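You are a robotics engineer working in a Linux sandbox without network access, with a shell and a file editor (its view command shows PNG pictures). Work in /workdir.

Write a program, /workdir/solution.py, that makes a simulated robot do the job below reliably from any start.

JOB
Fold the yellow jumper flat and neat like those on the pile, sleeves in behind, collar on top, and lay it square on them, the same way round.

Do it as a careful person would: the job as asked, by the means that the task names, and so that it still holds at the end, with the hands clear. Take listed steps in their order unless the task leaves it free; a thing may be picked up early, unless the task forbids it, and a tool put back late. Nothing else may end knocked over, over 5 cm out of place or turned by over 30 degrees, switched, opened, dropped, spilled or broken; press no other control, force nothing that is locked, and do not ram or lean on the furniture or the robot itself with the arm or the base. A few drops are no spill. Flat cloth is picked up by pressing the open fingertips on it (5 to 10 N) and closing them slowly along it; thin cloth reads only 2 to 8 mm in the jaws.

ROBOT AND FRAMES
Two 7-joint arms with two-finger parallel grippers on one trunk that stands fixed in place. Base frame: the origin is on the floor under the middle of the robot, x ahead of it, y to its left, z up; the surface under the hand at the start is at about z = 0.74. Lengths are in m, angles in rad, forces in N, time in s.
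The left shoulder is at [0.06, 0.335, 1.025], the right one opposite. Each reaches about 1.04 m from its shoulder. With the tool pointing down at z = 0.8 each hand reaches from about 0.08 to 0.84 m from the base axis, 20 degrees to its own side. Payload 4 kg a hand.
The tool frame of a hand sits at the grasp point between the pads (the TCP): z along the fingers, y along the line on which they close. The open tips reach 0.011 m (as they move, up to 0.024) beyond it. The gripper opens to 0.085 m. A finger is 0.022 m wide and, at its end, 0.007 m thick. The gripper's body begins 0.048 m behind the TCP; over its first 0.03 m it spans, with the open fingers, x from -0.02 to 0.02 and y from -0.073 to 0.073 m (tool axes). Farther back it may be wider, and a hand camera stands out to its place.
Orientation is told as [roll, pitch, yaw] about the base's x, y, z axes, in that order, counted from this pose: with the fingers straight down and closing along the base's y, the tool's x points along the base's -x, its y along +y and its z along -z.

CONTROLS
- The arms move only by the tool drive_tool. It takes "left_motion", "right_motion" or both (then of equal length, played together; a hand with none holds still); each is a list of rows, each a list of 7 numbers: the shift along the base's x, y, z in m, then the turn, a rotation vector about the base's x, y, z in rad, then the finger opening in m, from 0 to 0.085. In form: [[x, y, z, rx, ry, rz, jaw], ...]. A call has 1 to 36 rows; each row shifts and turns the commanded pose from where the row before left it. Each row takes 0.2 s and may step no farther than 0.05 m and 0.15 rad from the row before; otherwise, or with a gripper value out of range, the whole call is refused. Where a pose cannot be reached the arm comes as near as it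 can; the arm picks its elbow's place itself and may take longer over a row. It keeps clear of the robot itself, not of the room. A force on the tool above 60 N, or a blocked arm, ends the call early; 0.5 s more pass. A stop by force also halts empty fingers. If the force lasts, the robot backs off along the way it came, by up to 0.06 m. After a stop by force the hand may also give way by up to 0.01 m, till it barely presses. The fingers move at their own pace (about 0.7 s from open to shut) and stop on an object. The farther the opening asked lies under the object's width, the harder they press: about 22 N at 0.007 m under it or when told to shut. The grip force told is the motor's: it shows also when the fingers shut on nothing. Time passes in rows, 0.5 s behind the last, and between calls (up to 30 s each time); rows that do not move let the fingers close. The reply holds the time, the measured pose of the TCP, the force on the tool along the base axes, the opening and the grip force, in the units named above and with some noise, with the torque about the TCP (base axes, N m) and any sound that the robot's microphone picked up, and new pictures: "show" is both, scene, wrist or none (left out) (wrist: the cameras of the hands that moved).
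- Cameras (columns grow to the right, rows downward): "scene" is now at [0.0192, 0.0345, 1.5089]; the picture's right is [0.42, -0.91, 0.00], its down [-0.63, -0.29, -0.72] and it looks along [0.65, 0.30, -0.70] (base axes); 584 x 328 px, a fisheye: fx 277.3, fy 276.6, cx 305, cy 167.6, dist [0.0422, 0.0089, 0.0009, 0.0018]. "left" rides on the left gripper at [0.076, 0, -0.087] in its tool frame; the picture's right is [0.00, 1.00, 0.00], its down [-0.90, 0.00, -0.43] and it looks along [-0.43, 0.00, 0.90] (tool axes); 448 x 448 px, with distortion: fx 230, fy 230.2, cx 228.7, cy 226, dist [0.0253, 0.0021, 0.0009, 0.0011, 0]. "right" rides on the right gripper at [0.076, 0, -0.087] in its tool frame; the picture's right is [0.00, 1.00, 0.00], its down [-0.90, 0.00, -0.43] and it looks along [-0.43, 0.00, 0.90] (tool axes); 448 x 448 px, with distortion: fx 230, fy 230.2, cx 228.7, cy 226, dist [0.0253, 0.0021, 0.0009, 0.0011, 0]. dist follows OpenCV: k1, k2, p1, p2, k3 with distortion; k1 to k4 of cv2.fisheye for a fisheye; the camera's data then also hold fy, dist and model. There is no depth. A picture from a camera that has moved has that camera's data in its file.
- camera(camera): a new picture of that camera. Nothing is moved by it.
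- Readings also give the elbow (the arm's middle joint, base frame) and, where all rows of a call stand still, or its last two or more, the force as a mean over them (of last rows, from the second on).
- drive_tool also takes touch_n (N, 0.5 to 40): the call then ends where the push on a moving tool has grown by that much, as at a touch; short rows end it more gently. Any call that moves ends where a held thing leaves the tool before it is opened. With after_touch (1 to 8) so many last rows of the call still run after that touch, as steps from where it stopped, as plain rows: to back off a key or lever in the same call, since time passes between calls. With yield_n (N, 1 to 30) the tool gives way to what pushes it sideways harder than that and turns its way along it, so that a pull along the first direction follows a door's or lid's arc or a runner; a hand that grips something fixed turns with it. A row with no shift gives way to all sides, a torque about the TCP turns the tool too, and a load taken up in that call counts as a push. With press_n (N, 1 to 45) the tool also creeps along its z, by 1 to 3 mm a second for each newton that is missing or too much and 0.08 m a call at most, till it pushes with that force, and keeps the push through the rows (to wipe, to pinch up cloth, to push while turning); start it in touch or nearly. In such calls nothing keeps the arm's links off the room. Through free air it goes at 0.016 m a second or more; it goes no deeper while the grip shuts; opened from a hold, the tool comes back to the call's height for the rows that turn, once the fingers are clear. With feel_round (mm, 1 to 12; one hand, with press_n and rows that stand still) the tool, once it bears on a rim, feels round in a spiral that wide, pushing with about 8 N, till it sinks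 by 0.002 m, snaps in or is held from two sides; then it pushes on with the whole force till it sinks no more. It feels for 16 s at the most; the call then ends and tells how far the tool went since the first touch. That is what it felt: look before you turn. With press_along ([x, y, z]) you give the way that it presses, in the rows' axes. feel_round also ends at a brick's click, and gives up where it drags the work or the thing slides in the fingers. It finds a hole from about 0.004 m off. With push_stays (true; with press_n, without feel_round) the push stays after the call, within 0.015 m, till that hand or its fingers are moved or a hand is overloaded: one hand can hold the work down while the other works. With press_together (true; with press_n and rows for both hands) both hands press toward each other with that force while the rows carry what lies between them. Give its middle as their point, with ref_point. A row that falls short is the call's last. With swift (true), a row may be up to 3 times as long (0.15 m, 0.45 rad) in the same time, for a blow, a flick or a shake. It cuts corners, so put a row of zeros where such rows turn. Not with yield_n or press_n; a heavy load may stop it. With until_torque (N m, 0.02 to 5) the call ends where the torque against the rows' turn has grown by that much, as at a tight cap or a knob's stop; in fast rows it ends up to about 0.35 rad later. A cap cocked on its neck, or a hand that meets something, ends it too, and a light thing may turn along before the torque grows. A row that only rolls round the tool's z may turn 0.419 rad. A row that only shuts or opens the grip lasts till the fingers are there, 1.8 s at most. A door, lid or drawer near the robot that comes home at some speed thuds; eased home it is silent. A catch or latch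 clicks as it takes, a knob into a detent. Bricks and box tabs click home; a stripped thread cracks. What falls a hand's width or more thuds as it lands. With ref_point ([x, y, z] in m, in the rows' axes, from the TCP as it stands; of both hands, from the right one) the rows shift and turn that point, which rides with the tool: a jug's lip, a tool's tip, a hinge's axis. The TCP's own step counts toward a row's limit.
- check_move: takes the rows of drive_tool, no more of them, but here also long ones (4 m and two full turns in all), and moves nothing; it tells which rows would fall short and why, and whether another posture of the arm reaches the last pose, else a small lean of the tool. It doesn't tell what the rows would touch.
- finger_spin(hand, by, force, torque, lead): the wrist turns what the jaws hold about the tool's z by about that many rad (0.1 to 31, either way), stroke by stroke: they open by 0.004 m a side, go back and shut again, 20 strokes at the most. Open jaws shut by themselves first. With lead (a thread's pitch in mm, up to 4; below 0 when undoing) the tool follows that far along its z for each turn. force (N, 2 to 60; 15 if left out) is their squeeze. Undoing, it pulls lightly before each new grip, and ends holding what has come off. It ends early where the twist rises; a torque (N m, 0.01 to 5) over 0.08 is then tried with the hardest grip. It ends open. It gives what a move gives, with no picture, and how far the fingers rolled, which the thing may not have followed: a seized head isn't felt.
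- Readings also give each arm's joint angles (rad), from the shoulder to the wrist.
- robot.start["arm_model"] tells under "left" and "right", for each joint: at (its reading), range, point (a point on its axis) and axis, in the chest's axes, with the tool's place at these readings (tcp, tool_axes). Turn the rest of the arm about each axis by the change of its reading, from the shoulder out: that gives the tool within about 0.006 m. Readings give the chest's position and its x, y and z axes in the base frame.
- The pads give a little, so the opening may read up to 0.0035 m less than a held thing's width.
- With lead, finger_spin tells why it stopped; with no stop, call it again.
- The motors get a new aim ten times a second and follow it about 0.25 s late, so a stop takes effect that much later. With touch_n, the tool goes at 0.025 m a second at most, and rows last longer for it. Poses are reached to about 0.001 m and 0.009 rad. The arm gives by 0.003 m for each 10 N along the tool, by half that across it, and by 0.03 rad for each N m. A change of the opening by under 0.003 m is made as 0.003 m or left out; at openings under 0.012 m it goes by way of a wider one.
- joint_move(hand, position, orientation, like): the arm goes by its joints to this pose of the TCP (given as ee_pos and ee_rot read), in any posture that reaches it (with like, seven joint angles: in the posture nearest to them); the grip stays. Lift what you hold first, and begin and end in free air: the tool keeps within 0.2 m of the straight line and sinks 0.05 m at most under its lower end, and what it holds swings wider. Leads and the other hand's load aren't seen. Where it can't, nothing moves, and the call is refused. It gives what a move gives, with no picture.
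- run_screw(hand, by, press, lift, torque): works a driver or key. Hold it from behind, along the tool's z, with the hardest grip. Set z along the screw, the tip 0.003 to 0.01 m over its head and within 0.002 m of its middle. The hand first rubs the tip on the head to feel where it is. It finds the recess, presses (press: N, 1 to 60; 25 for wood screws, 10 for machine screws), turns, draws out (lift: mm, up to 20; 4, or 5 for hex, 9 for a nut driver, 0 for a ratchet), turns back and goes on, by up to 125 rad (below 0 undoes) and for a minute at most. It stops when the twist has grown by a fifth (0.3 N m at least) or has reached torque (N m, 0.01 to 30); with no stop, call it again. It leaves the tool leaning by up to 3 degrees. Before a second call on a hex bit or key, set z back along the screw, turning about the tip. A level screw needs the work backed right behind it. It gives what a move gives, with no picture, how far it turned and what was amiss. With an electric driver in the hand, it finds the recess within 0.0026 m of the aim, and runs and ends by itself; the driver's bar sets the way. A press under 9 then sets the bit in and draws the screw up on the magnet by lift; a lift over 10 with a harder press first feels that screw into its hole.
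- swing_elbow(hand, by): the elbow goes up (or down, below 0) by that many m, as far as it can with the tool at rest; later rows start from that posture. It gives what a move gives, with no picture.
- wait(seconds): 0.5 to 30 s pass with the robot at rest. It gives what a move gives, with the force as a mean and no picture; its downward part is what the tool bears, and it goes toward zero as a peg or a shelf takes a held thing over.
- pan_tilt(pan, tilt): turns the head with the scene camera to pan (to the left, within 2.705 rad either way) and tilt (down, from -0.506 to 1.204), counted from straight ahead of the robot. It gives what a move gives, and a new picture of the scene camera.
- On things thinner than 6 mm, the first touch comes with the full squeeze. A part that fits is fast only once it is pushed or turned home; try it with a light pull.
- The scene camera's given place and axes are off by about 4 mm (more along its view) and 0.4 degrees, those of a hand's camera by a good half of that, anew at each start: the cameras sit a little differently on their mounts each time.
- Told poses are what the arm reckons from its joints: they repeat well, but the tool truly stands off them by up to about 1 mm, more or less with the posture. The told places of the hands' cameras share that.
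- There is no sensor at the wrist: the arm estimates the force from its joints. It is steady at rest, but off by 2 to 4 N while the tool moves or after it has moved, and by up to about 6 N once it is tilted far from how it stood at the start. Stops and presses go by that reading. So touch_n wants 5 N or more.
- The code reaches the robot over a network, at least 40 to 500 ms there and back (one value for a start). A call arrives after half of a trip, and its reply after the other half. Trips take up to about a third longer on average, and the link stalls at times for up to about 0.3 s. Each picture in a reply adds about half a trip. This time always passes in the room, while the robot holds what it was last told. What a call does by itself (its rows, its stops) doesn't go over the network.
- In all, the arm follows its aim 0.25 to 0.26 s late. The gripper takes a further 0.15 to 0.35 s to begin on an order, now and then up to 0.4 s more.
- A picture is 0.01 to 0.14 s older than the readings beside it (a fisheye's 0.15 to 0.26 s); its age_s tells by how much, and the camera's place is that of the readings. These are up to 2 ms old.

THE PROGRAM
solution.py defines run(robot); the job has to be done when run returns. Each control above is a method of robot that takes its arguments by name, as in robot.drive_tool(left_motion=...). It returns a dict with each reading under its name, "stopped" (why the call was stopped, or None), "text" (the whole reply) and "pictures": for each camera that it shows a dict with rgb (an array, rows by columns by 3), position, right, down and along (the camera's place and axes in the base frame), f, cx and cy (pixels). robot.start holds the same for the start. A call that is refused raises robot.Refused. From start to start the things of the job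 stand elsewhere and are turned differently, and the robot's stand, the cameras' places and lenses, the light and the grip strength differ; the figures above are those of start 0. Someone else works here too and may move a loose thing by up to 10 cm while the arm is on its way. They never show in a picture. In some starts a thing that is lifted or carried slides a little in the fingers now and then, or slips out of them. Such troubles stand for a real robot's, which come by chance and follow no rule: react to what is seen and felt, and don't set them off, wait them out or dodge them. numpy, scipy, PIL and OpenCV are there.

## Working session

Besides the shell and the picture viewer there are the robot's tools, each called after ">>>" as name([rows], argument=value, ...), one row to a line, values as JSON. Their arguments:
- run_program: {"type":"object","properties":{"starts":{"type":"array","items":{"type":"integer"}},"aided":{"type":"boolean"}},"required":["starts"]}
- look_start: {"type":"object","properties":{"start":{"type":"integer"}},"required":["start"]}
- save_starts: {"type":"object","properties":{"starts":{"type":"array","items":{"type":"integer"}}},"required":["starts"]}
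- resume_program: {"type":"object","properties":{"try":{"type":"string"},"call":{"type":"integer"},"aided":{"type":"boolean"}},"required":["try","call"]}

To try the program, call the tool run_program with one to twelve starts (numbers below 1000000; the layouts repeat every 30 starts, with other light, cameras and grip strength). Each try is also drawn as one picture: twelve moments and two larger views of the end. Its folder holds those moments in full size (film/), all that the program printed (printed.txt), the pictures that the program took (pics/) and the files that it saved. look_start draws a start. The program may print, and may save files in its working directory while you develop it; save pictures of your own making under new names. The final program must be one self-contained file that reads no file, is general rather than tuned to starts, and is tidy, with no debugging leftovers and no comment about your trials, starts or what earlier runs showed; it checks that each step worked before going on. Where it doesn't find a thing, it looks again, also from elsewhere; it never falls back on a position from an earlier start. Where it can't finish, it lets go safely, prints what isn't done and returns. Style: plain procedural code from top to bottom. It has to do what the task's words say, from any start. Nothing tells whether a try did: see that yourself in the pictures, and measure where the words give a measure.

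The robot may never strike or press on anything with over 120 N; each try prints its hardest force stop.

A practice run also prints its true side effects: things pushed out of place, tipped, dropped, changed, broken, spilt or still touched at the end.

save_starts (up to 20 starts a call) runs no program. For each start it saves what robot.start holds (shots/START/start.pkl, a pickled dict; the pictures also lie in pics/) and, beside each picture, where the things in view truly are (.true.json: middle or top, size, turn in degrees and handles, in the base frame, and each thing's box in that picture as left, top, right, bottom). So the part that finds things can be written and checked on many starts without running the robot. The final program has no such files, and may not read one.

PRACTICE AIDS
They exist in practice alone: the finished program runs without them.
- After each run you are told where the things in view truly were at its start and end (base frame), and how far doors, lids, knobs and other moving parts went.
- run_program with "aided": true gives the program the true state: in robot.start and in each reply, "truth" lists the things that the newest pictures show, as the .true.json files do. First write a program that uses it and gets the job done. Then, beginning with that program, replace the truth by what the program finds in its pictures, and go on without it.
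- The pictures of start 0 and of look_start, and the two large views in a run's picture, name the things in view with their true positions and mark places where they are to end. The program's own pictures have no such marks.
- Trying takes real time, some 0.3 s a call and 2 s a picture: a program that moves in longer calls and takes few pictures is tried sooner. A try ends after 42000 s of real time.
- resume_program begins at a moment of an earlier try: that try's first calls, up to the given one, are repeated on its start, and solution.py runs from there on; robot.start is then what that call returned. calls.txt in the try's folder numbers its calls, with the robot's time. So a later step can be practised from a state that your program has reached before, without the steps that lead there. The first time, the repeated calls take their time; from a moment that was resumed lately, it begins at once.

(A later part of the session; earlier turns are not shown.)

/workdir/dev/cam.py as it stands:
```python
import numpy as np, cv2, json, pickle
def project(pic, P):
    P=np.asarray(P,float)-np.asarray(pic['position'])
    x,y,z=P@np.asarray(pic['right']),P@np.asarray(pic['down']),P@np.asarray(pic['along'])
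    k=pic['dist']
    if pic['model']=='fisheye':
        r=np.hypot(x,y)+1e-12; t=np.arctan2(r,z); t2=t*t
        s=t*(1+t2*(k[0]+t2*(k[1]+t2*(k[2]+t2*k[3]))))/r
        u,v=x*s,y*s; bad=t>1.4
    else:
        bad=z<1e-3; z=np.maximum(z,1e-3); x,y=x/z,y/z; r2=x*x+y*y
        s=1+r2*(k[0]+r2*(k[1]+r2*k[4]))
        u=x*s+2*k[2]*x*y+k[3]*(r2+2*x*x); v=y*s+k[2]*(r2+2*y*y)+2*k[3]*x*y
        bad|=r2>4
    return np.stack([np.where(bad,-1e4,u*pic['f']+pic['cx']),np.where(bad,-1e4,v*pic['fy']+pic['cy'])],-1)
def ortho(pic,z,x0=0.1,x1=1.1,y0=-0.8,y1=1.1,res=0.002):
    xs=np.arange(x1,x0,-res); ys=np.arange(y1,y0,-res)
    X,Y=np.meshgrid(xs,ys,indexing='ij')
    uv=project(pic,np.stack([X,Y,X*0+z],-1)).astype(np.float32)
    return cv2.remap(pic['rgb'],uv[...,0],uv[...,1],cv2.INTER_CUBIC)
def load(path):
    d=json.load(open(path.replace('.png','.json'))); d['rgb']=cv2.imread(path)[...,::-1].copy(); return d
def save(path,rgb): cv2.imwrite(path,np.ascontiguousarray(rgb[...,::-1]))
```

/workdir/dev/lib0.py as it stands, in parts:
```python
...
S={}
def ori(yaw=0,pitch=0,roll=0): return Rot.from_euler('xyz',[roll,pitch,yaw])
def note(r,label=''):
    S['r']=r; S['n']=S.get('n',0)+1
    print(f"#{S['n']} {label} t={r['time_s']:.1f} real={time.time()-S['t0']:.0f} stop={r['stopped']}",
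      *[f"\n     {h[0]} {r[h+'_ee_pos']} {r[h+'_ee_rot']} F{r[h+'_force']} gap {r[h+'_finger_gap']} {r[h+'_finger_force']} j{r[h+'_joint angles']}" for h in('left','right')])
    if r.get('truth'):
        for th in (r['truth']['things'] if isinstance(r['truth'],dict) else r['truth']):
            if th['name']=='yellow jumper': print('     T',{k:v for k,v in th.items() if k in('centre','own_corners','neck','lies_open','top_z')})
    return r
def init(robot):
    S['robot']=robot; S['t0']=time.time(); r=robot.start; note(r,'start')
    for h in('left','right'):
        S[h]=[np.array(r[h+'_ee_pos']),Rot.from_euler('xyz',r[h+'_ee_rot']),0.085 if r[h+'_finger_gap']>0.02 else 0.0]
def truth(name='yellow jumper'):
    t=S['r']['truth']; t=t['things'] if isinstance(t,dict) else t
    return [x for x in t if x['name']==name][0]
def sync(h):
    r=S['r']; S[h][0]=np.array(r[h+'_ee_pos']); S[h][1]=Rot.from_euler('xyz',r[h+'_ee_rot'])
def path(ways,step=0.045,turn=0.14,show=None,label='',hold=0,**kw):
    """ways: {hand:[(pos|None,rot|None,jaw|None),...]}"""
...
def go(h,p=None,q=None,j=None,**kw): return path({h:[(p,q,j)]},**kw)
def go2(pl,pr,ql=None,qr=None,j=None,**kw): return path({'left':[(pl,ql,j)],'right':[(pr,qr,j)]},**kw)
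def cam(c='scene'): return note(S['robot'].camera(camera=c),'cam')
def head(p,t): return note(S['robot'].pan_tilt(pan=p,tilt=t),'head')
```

```bash
cd /workdir; ls runs/004_start1 runs/004_start1/pics; cat runs/004_start1/calls.txt; cat runs/004_start1/printed.txt
```

```text
runs/004_start1:
calls.txt
film
film.png
pics
printed.txt
solution.py

runs/004_start1/pics:
000_left.json
000_left.png
000_right.json
000_right.png
000_scene.json
000_scene.png
001_left.json
001_left.png
001_right.json
001_right.png
001_scene.json
001_scene.png
002_left.json
002_left.png
002_right.json
002_right.png
003_left.json
003_left.png
003_right.json
003_right.png
003_scene.json
003_scene.png
004_left.json
004_left.png
004_scene.json
004_scene.png
005_left.json
005_left.png
006_left.json
006_left.png
006_scene.json
006_scene.png
007_left.json
007_left.png
007_scene.json
007_scene.png
008_scene.json
008_scene.png
009_right.json
009_right.png
009_scene.json
009_scene.png
1 2.6 s drive_tool
2 6.4 s drive_tool
3 10.5 s drive_tool
4 17.8 s drive_tool
5 21.8 s drive_tool
6 25.0 s drive_tool
7 27.6 s drive_tool
8 29.6 s pan_tilt
9 32.3 s drive_tool
#1 start t=0.0 real=0 stop=None 
     l [0.4548, 0.4312, 1.0383] [0.002, 0.002, -0.005] F[0.0, 0.0, 0.0] gap 0.0853 0.0 j[0.4, 0.314, 0.885, 1.613, -0.246, 1.333, -2.616] 
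     r [0.5363, -0.0868, 1.0044] [0.0, 0.0, 0.0] F[0.0, 0.0, 0.0] gap 0.0853 0.1 j[0.244, 0.609, -0.422, 1.197, 0.241, 1.382, 2.498]
     T {'centre': [0.569, 0.179, 0.764], 'top_z': 0.828, 'own_corners': [[0.61, 0.268, 0.745], [0.63, 0.071, 0.743], [0.581, 0.131, 0.748], [0.516, 0.19, 0.743]], 'lies_open': 0.2, 'neck': [0.639, 0.183, 0.741]}
#2 look t=2.6 real=3 stop=None 
     l [0.5892, 0.1786, 0.9003] [-0.002, 0.431, 0.0] F[-0.5, 0.3, -1.7] gap 0.0853 0.0 j[0.478, 1.14, 0.937, 0.709, -0.789, 1.969, -3.061] 
     r [0.5304, -0.243, 0.8806] [0.005, 0.427, 0.002] F[1.4, -0.5, 2.3] gap 0.0853 0.1 j[-0.047, 0.909, -0.412, 1.136, 0.201, 1.564, 2.817]
     T {'centre': [0.569, 0.179, 0.764], 'top_z': 0.828, 'own_corners': [[0.61, 0.268, 0.745], [0.63, 0.071, 0.743], [0.581, 0.131, 0.748], [0.516, 0.19, 0.743]], 'lies_open': 0.2, 'neck': [0.639, 0.183, 0.741]}
#3 look t=6.4 real=7 stop=None 
     l [0.4838, 0.179, 0.8828] [-0.005, -0.297, -0.004] F[-1.0, 0.2, -1.4] gap 0.0853 0.2 j[1.227, 0.621, 1.185, 2.063, -0.89, 0.686, -2.669] 
     r [0.4011, -0.2418, 0.8157] [0.0, -0.406, 0.0] F[1.4, 0.3, 0.3] gap 0.0853 0.0 j[0.796, 0.457, 0.55, 2.531, 0.524, -0.204, 2.267]
     T {'centre': [0.569, 0.179, 0.764], 'top_z': 0.828, 'own_corners': [[0.61, 0.268, 0.745], [0.63, 0.071, 0.743], [0.581, 0.131, 0.748], [0.516, 0.19, 0.743]], 'lies_open': 0.2, 'neck': [0.639, 0.183, 0.741]}
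#4  t=10.5 real=11 stop=None 
     l [0.569, 0.1789, 0.8992] [0.007, 0.003, 0.003] F[-1.4, -0.7, -1.1] gap 0.0853 0.0 j[0.848, 0.857, 1.084, 1.44, -0.757, 1.304, -2.855] 
     r [0.3997, -0.5007, 0.9996] [0.003, 0.0, -0.002] F[0.5, -0.9, 1.5] gap 0.0853 0.0 j[-1.333, 0.522, -1.293, 1.735, 0.518, 1.292, 3.063]
     T {'centre': [0.569, 0.179, 0.764], 'top_z': 0.828, 'own_corners': [[0.61, 0.268, 0.745], [0.63, 0.071, 0.743], [0.581, 0.131, 0.748], [0.516, 0.19, 0.743]], 'lies_open': 0.2, 'neck': [0.639, 0.183, 0.741]}
#5 touch t=17.8 real=57 stop=stopped in row 4 (left hand): the force on the tool changed by as much as was asked; the commanded pose now lies on the row's line, as far along as the tool got 
     l [0.5692, 0.1796, 0.7647] [0.009, 0.002, 0.005] F[-1.5, 0.0, 2.5] gap 0.0859 1.9 j[0.805, 1.042, 0.956, 1.557, -0.932, 1.056, -2.742] 
     r [0.3996, -0.5007, 0.9997] [0.002, 0.001, -0.002] F[0.9, -0.6, 2.2] gap 0.0853 0.1 j[-1.332, 0.52, -1.292, 1.735, 0.518, 1.293, 3.063]
     T {'centre': [0.57, 0.179, 0.756], 'top_z': 0.8, 'own_corners': [[0.611, 0.267, 0.745], [0.63, 0.071, 0.743], [0.577, 0.134, 0.741], [0.515, 0.189, 0.743]], 'lies_open': 0.2, 'neck': [0.642, 0.183, 0.741]}
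time_s: 17.8
left_ee_pos: [0.5692, 0.1796, 0.7647]
left_ee_rot: [0.009, 0.002, 0.005]
left_force: [-1.5, 0.0, 2.5]
left_ft_torque: [0.09, -0.15, -0.11]
left_finger_gap: 0.0859
left_finger_force: 1.9
left_joint angles: [0.805, 1.042, 0.956, 1.557, -0.932, 1.056, -2.742]
left_elbow: [0.319, 0.0721, 1.233]
right_ee_pos: [0.3996, -0.5007, 0.9997]
right_ee_rot: [0.002, 0.001, -0.002]
right_force: [0.9,
time_s: 17.8
left_ee_pos: [0.5692, 0.1796, 0.7647]
left_ee_rot: [0.009, 0.002, 0.005]
left_force: [-1.5, 0.0, 2.5]
left_ft_torque: [0.09, -0.15, -0.11]
left_finger_gap: 0.0859
left_finger_force: 1.9
left_joint angles: [0.805, 1.042, 0.956, 1.557, -0.932, 1.056, -2.742]
left_elbow: [0.319, 0.0721, 1.233]
right_ee_pos: [0.3996, -0.5007, 0.9997]
right_ee_rot: [0.002, 0.001, -0.002]
right_force: [0.9, -0.6, 2.2]
right_ft_torque: [0.05, -0.04, 0.12]
right_finger_gap: 0.0853
right_finger_force: 0.1
right_joint angles: [-1.332, 0.52, -1.292, 1.735, 0.518, 1.293, 3.063]
right_elbow: [0.0989, -0.5308, 1.393]
left joints allow a turn about the tool's z of: [6.283, -0.349]
chest position: [-0.0003, 0.0, 1.0249]
chest axes: [[1.0, 0.0, 0.0001], [0.0, 1.0, 0.0], [-0.0001, 0.0, 1.0]]
head pan, tilt: [0.009, 1.004]
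stopped in row 4 (left hand): the force on the tool changed by as much as was asked; the commanded pose now lies on the row's line, as far along as the tool got
#6 shut t=21.8 real=148 stop=None 
     l [0.5724, 0.1796, 0.7751] [0.012, -0.009, 0.009] F[-1.2, 0.1, 17.8] gap 0.0208 42.4 j[0.81, 1.026, 0.967, 1.552, -0.92, 1.063, -2.752] 
     r [0.3993, -0.5007, 0.9998] [0.002, 0.001, -0.002] F[1.4, -1.6, 1.0] gap 0.0853 0.1 j[-1.332, 0.52, -1.292, 1.735, 0.518, 1.293, 3.061]
     T {'centre': [0.574, 0.178, 0.758], 'top_z': 0.805, 'own_corners': [[0.616, 0.246, 0.746], [0.629, 0.071, 0.743], [0.578, 0.166, 0.74], [0.515, 0.183, 0.744]], 'lies_open': 0.17, 'neck': [0.65, 0.18, 0.748]}
time_s: 21.8
left_ee_pos: [0.5724, 0.1796, 0.7751]
left_ee_rot: [0.012, -0.009, 0.009]
left_force: [-1.2, 0.1, 17.8]
left_mean force: [-1.43, 1.03, 13.56]
left_ft_torque: [0.34, -0.16, -0.01]
left_finger_gap: 0.0208
left_finger_force: 42.4
left_joint angles: [0.81, 1.026, 0.967, 1.552, -0.92, 1.063, -2.752]
left_elbow: [0.3159, 0.0729, 1.2381]
right_ee_pos: [0.3993, -0.5007, 0.9998]
right_ee_rot: [0.002, 0.001, -0.002]
right_force: [1.4, -1.6, 1.0]
right_mean force: [1.15, -1.25, 1.38]
right_ft_torque: [0.18, 0.1, 0.13]
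right_finger_gap: 0.0853
right_finger_force: 0.1
right_joint angles: [-1.332, 0.52, -1.292, 1.735, 0.518, 1.293, 3.061]
right_elbow: [0.0989, -0.5308, 1.393]
left joints allow a turn about the tool's z of: [6.283, -0.349]
chest position: [-0.0006, -0.0001, 1.0249]
chest axes: [[1.0, 0.0, 0.0004], [0.0, 1.0, 0.0001], [-0.0004, -0.0001, 1.0]]
head pan, tilt: [0.009, 1.004]
#7 lift t=25.0 real=222 stop=None 
     l [0.5693, 0.1776, 1.0492] [0.007, 0.0, 0.002] F[0.1, -1.1, -2.9] gap 0.0201 38.9 j[0.817, 0.716, 1.147, 1.133, -0.637, 1.646, -2.985] 
     r [0.3997, -0.5007, 0.9996] [0.002, 0.001, -0.002] F[1.4, -1.9, 0.7] gap 0.0853 0.0 j[-1.332, 0.52, -1.292, 1.735, 0.518, 1.292, 3.063]
     T {'centre': [0.57, 0.18, 1.004], 'top_z': 1.078, 'own_corners': [[0.546, 0.187, 0.871], [0.65, 0.169, 0.851], [0.575, 0.169, 1.004], [0.513, 0.182, 1.007]], 'lies_open': 0.11, 'neck': [0.647, 0.179, 1.018]}
#8 lift t=27.6 real=276 stop=None 
     l [0.5683, 0.1786, 1.168] [0.005, -0.002, 0.002] F[-1.6, 0.8, -2.8] gap 0.0201 39.6 j[0.675, 0.726, 1.288, 0.681, -0.798, 2.053, -3.065] 
     r [0.3997, -0.5007, 0.9996] [0.002, 0.001, -0.002] F[1.2, -1.1, 0.9] gap 0.0853 0.0 j[-1.332, 0.52, -1.292, 1.735, 0.518, 1.293, 3.061]
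     T {'centre': [0.569, 0.18, 1.123], 'top_z': 1.196, 'own_corners': [[0.543, 0.191, 0.991], [0.649, 0.16, 0.969], [0.574, 0.17, 1.122], [0.512, 0.184, 1.126]], 'lies_open': 0.11, 'neck': [0.645, 0.18, 1.137]}
#9 head t=29.6 real=325 stop=None 
     l [0.5683, 0.1786, 1.168] [0.005, -0.002, 0.002] F[-1.3, 0.9, -3.0] gap 0.0201 39.0 j[0.675, 0.726, 1.288, 0.681, -0.798, 2.053, -3.065] 
     r [0.3997, -0.5007, 0.9997] [0.002, 0.001, -0.002] F[1.1, -1.0, 1.0] gap 0.0853 0.1 j[-1.332, 0.52, -1.292, 1.735, 0.518, 1.293, 3.061]
     T {'centre': [0.569, 0.18, 1.123], 'top_z': 1.196, 'own_corners': [[0.545, 0.19, 0.99], [0.65, 0.157, 0.969], [0.574, 0.17, 1.122], [0.512, 0.184, 1.126]], 'lies_open': 0.11, 'neck': [0.645, 0.18, 1.137]}
#10  t=32.3 real=386 stop=None 
     l [0.5685, 0.1789, 1.1685] [0.005, -0.002, 0.002] F[-0.8, 1.5, -2.2] gap 0.0201 38.8 j[0.672, 0.726, 1.288, 0.675, -0.799, 2.056, -3.067] 
     r [0.4495, -0.2509, 1.0] [1.101, 0.004, -0.002] F[2.0, -0.5, 2.6] gap 0.0853 0.0 j[-1.194, 1.365, -1.679, 1.82, 0.365, 1.035, 2.761]
     T {'centre': [0.569, 0.18, 1.123], 'top_z': 1.197, 'own_corners': [[0.544, 0.189, 0.991], [0.651, 0.156, 0.97], [0.574, 0.171, 1.123], [0.512, 0.184, 1.127]], 'lies_open': 0.11, 'neck': [0.645, 0.18, 1.138]}
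```

View /workdir/runs/004_start1/film.png

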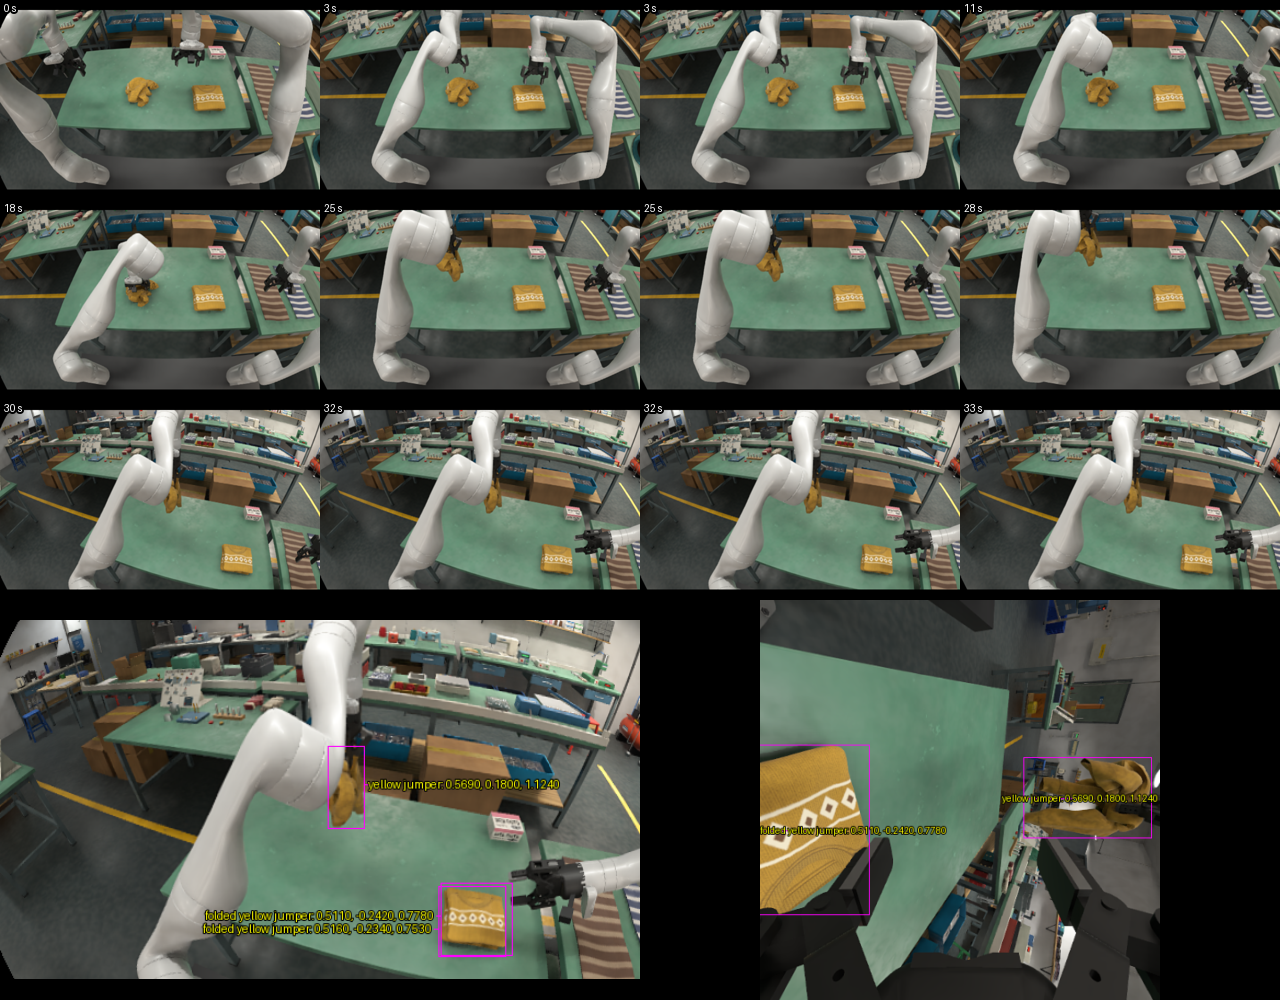

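View /workdir/dev/a.png

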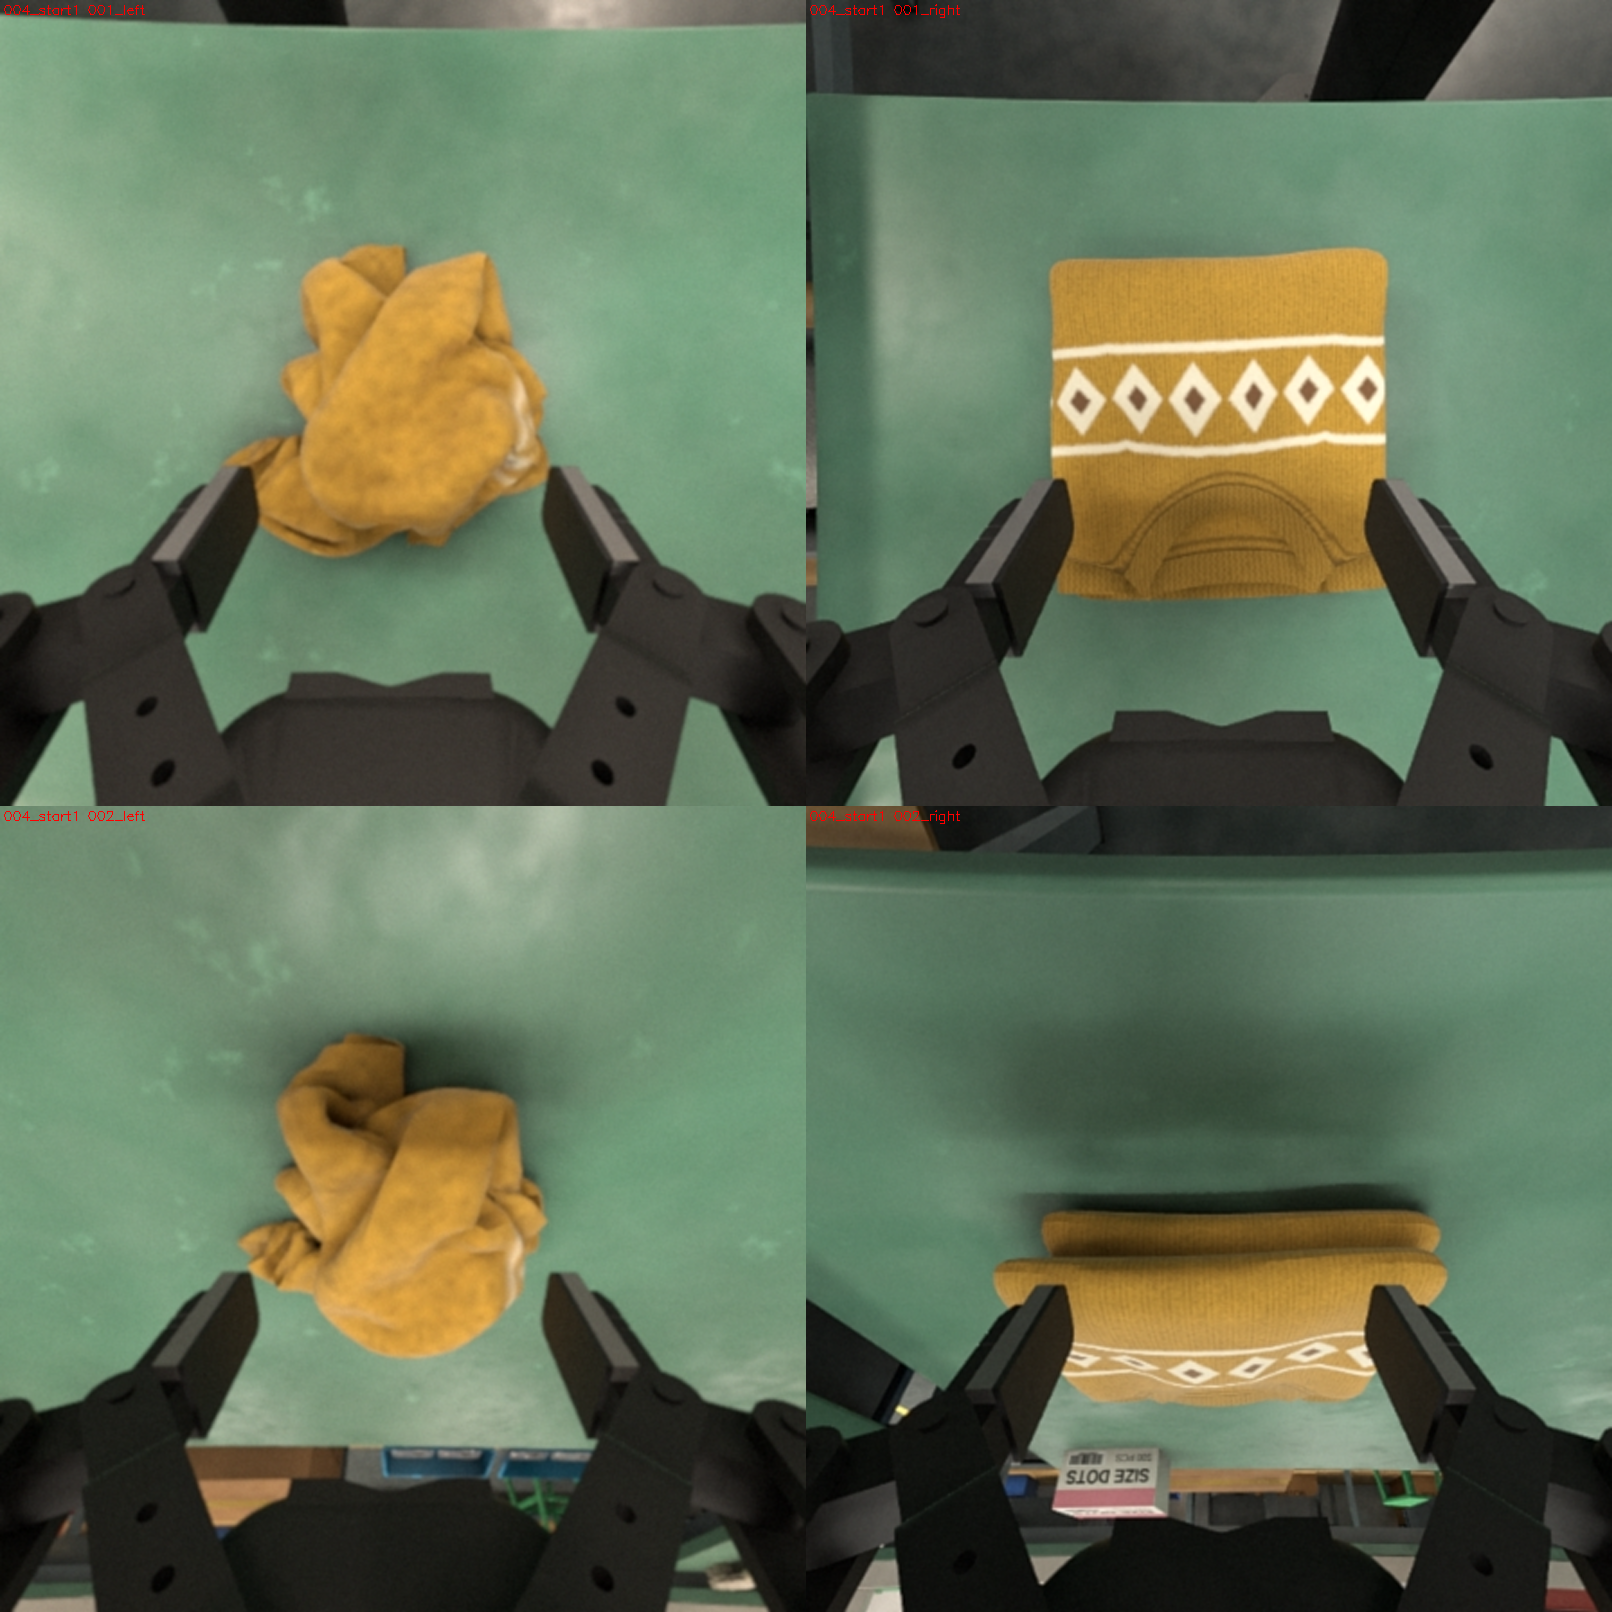

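```bash
cd /workdir; python3 -c "
import importlib.metadata as m
print(sorted((d.metadata['Name'],d.version) for d in m.distributions()))"; P=runs/004_start1/pics; dev/m.py dev/a.png 3 1.2 $P/004_left.png $P/005_left.png $P/006_left.png $P/009_right.png $P/006_scene.png $P/004_scene.png
```

```text
[('PyOpenGL', '3.1.10'), ('absl-py', '2.2.2'), ('etils', '1.12.0'), ('fsspec', '2024.12.0'), ('glfw', '2.10.0'), ('importlib_resources', '6.4.4'), ('mujoco', '3.10.0'), ('numpy', '2.3.5'), ('opencv-python-headless', '4.12.0.88'), ('pillow', '12.3.0'), ('scipy', '1.16.1'), ('typing_extensions', '4.15.0'), ('zipp', '3.21.0')]
```

View /workdir/dev/a.png

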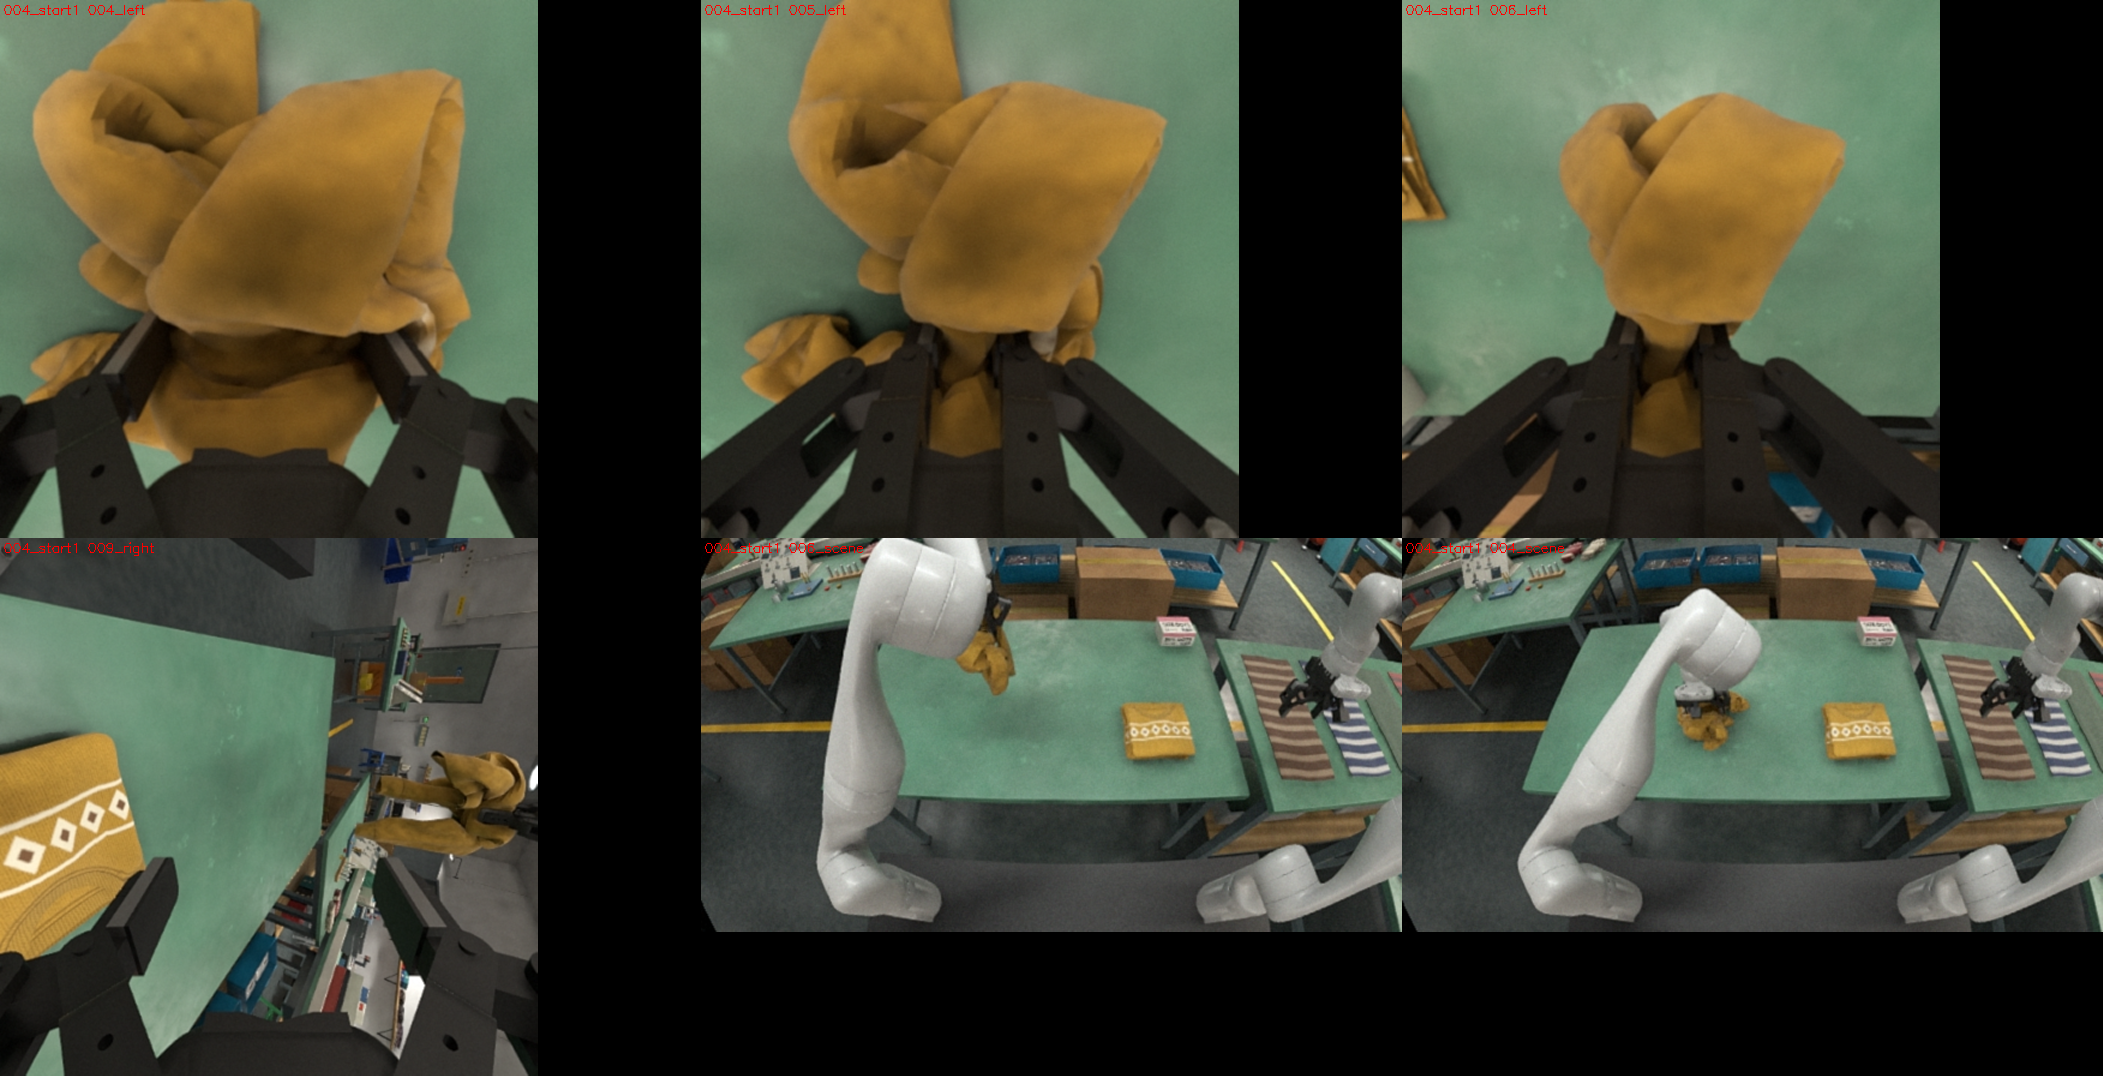

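```bash
cd /workdir; cat > dev/o.py <<'E'
import sys; sys.path.insert(0,'dev')
from cam import *
ims=[]
for f in ['001_left','002_left']:
    p=load(f'runs/004_start1/pics/{f}.png')
    im=cv2.resize(p['rgb'],None,fx=3,fy=3,interpolation=cv2.INTER_CUBIC)
    for n,P in zip(['h1','h2','c1','c2','neck'],[[0.61, 0.268, 0.745], [0.63, 0.071, 0.743], [0.581, 0.131, 0.748], [0.516, 0.19, 0.743],[0.639, 0.183, 0.741]]):
        u=(project(p,P)*3+1).astype(int); cv2.circle(im,tuple(map(int,u)),5,(255,0,0),2); cv2.putText(im,n,tuple(map(int,u+8)),0,0.6,(0,0,255),2)
    ims.append(im[300:1050,300:1050])
save('dev/a.png',np.hstack(ims))
d=pickle.load(open('shots/1/start.pkl','rb'))
from scipy.spatial.transform import Rotation as Rot
np.set_printoptions(precision=4,suppress=True)
for h in('left','right'):
    m=d['arm_model'][h]; P=np.array(m['point']);A=np.array(m['axis']);t=np.array(m['tcp']);T=np.array(m['tool_axes'])
    for i in range(7):
        R=Rot.from_rotvec(-A[i]/np.linalg.norm(A[i])*m['at'][i])
        P[i+1:]=R.apply(P[i+1:]-P[i])+P[i] if i<6 else P[7:]
        if i<6: A[i+1:]=R.apply(A[i+1:])
        t=R.apply(t-P[i])+P[i]; T=R.apply(T)
    print(h,P,A,t,T,sep='\n')
E
python3 dev/o.py
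```

```text
left
[[ 0.06    0.33   -0.1284]
 [ 0.06    0.3354  0.    ]
 [ 0.06    0.3417  0.2104]
 [ 0.06    0.3354  0.4207]
 [ 0.06    0.3291  0.6292]
 [ 0.0601  0.3289  0.7351]
 [ 0.0601  0.3286  0.9025]]
[[ 0.      0.     -1.    ]
 [ 0.0001  1.      0.    ]
 [ 0.      0.      1.    ]
 [ 0.      1.      0.    ]
 [ 0.0001 -0.      1.    ]
 [ 0.0001  1.      0.0001]
 [ 0.0001 -0.0001  1.    ]]
[0.0601 0.3285 1.0446]
[[-1.     -0.      0.0001]
 [-0.     -1.     -0.0001]
 [ 0.0001 -0.0001  1.    ]]
right
[[ 0.06   -0.33   -0.1284]
 [ 0.06   -0.3354 -0.    ]
 [ 0.06   -0.3418  0.2104]
 [ 0.06   -0.3354  0.4208]
 [ 0.06   -0.329   0.6292]
 [ 0.06   -0.3288  0.7352]
 [ 0.06   -0.3286  0.9027]]
[[ 0.      0.      1.    ]
 [-0.0001  1.      0.    ]
 [ 0.0001  0.     -1.    ]
 [-0.0001  1.     -0.    ]
 [ 0.0001 -0.     -1.    ]
 [-0.0002  1.     -0.    ]
 [ 0.0001 -0.     -1.    ]]
[ 0.0601 -0.3286  1.0447]
[[-1.     -0.0001 -0.0001]
 [ 0.0001 -1.      0.    ]
 [-0.0001  0.      1.    ]]
```

View /workdir/dev/a.png

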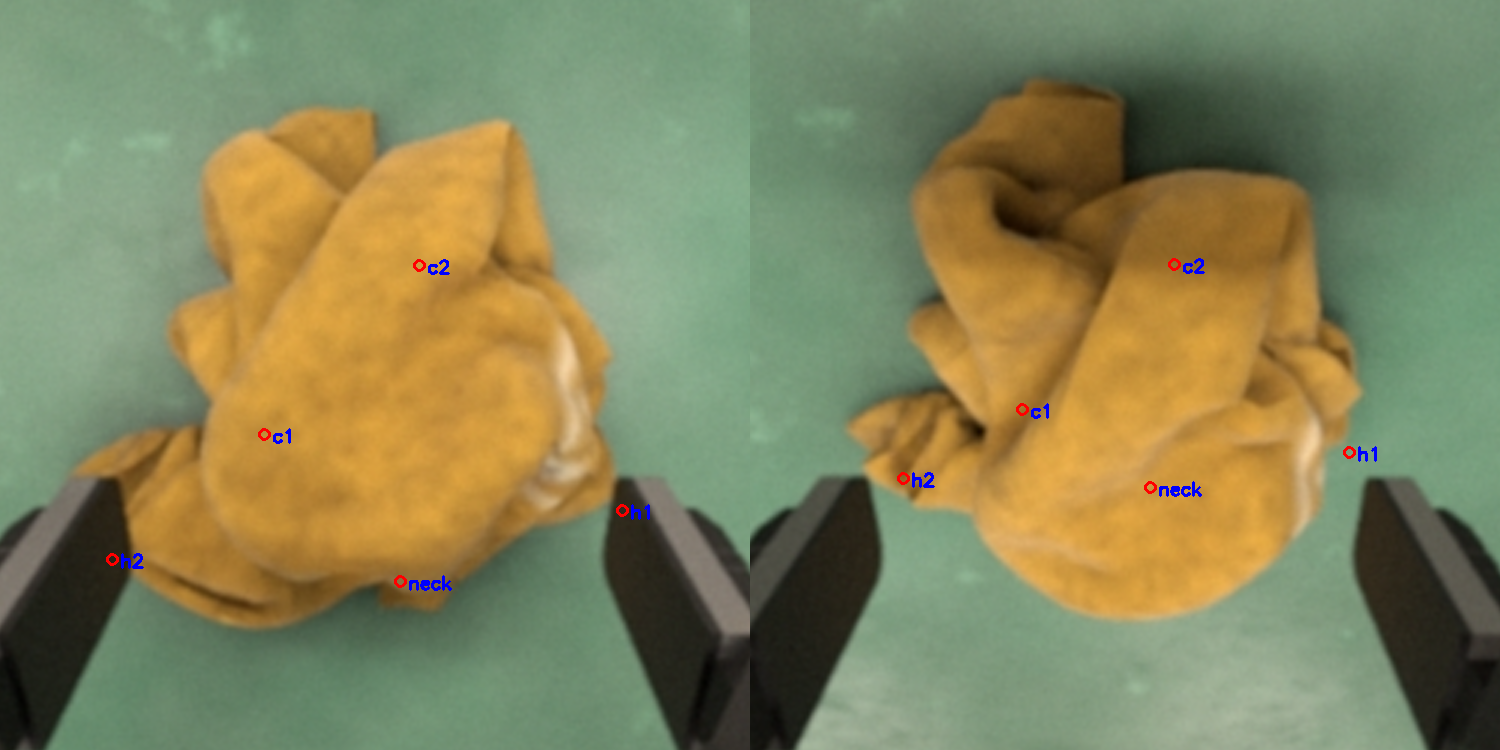

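```bash
cd /workdir; cat >> dev/lib0.py <<'E'
SH={'left':np.array([.06,.335]),'right':np.array([.06,-.335])}
def hq(yaw=0,lean=0,az=0):
    return Rot.from_rotvec(lean*np.array([np.sin(az),-np.cos(az),0]))*ori(np.pi+yaw)
def jm(h,p,q):
    d=np.array(p[:2])-SH[h]; az=np.arctan2(d[1],d[0])
    r=note(S['robot'].joint_move(hand=h,position=list(map(float,p)),orientation=list(map(float,q.as_euler('xyz'))),like=[-az if h=='left' else az,.5,0,1.3,0,1.3,0]),'jm')
    sync(h); return r
def ready():
    jm('left',[.42,.38,1.0],hq()); jm('right',[.42,-.3,1.0],hq())
def which(table):
    p=np.array(S['robot'].start['left_ee_pos'])
    return min(table,key=lambda k:np.linalg.norm(p-table[k]))
def pinch(tg,z=0.76,op=0.045,show='wrist'):
    path({h:[([*tg[h][0][:2],0.86],tg[h][1],op),([*tg[h][0][:2],0.80],None,op)] for h in tg},show=show,label='hover')
    path({h:[([*tg[h][0][:2],z],None,op)] for h in tg},step=0.02,label='down')
    path({h:[(None,None,j) for j in (op*.66,op*.33,0,0)] for h in tg},show=show,label='shut')
E
cat dev/lib0.py > solution.py; cat >> solution.py <<'E'
def run(robot):
    init(robot)
    s=which({1:[0.4548, 0.4312, 1.0383],16:[0.4959, 0.2214, 1.0291],21:[0.4972, 0.2192, 1.0253],19:[0.5122, 0.1808, 1.029]})
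    T=truth(); c=np.array(T['centre']); h1,h2=np.array(T['own_corners'][:2])
    ready()
    def inward(p,d): 
        v=(c-p); v[2]=0; return p+d*v/np.linalg.norm(v)
    if s==16:
        for j in (0.085,0.06,0.045,0.03,0.0):
            go('left',[.42,.38,.785],j=j,hold=3)
            go('left',[.42,.38,.73],touch_n=6,step=0.01,label=f'touch {j}')
            path({'left':[(None,None,None)]},hold=3,label='rest')
        go('left',[.42,.38,1.0],j=0.085)
    if s in(1,19):
        pinch({'left':(inward(h1,.008),hq(0)),'right':(inward(h2,.012),hq(0,0.3,0.6))})
        y=0.18 if s==1 else 0.05
        go2([.55,y+.11,1.05],[.55,y-.11,1.05],hq(0,.5),hq(0,.5),show='both',label='lift')
        go2([.55,y+.12,1.32],[.55,y-.12,1.32],hq(0,1.2),hq(0,1.2),show='scene',label='lift')
        if s==19:
            go2([.55,y+.2,1.32],[.55,y-.2,1.32],touch_n=6,step=0.01,show='both',label='stretch')
            head(0.1,0.6)
            a,b=S['left'][0],S['right'][0]
            dz=np.array([0,0,.1]); dx=np.array([.12,0,0])
            path({'left':[(a-dz,None,None),(a,None,None),(a-dz,None,None),(a,None,None)],'right':[(b-dz,None,None),(b,None,None),(b-dz,None,None),(b,None,None)]},step=0.14,swift=True,hold=2,show='scene',label='shake')
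            head(0.1,1.0)
        else:
            go2([.55,y+.135,1.32],[.55,y-.135,1.32],show='both',label='stretch')
        a,b=S['left'][0],S['right'][0]
        path({h:[([.72,p[1],1.22],hq(0,1.0),None),([.36,p[1],.78],hq(0,0),None)] for h,p in(('left',a),('right',b))},show='both',label='lay')
        path({h:[(None,None,.04),(None,None,.04),([.36,p[1],.85],None,None),([.4,p[1]+sg*.2,1.05],None,None)] for h,p,sg in(('left',a,1),('right',b,-1))},show='both',label='release')
        note(robot.wait(seconds=3),'wait'); note(robot.wait(seconds=3),'wait')
    else:
        if s==16: p=inward(h2,.012); q=hq(0)
        else:
            v=h1-h2; v/=np.linalg.norm(v); n=np.array([v[1],-v[0],0]); p=c-n*0.095-v*0.015; q=hq(0)
        pinch({'right':(p,q)})
        go('right',[.5,-.02,1.1],hq(0,.6,.6),show='both',label='lift')
        go2([.45,.35,1.15],[.5,-.02,1.5],hq(-np.pi/2,1.2,-np.pi/2),hq(.6,1.57,.6),show='both',label='lift')
        head(0,0.5)
        go('right',[.5,-.02,1.62],hq(.6,1.9,.6),show='scene',label='lift')
        cam('left')
E
```

```text
(no output)
```

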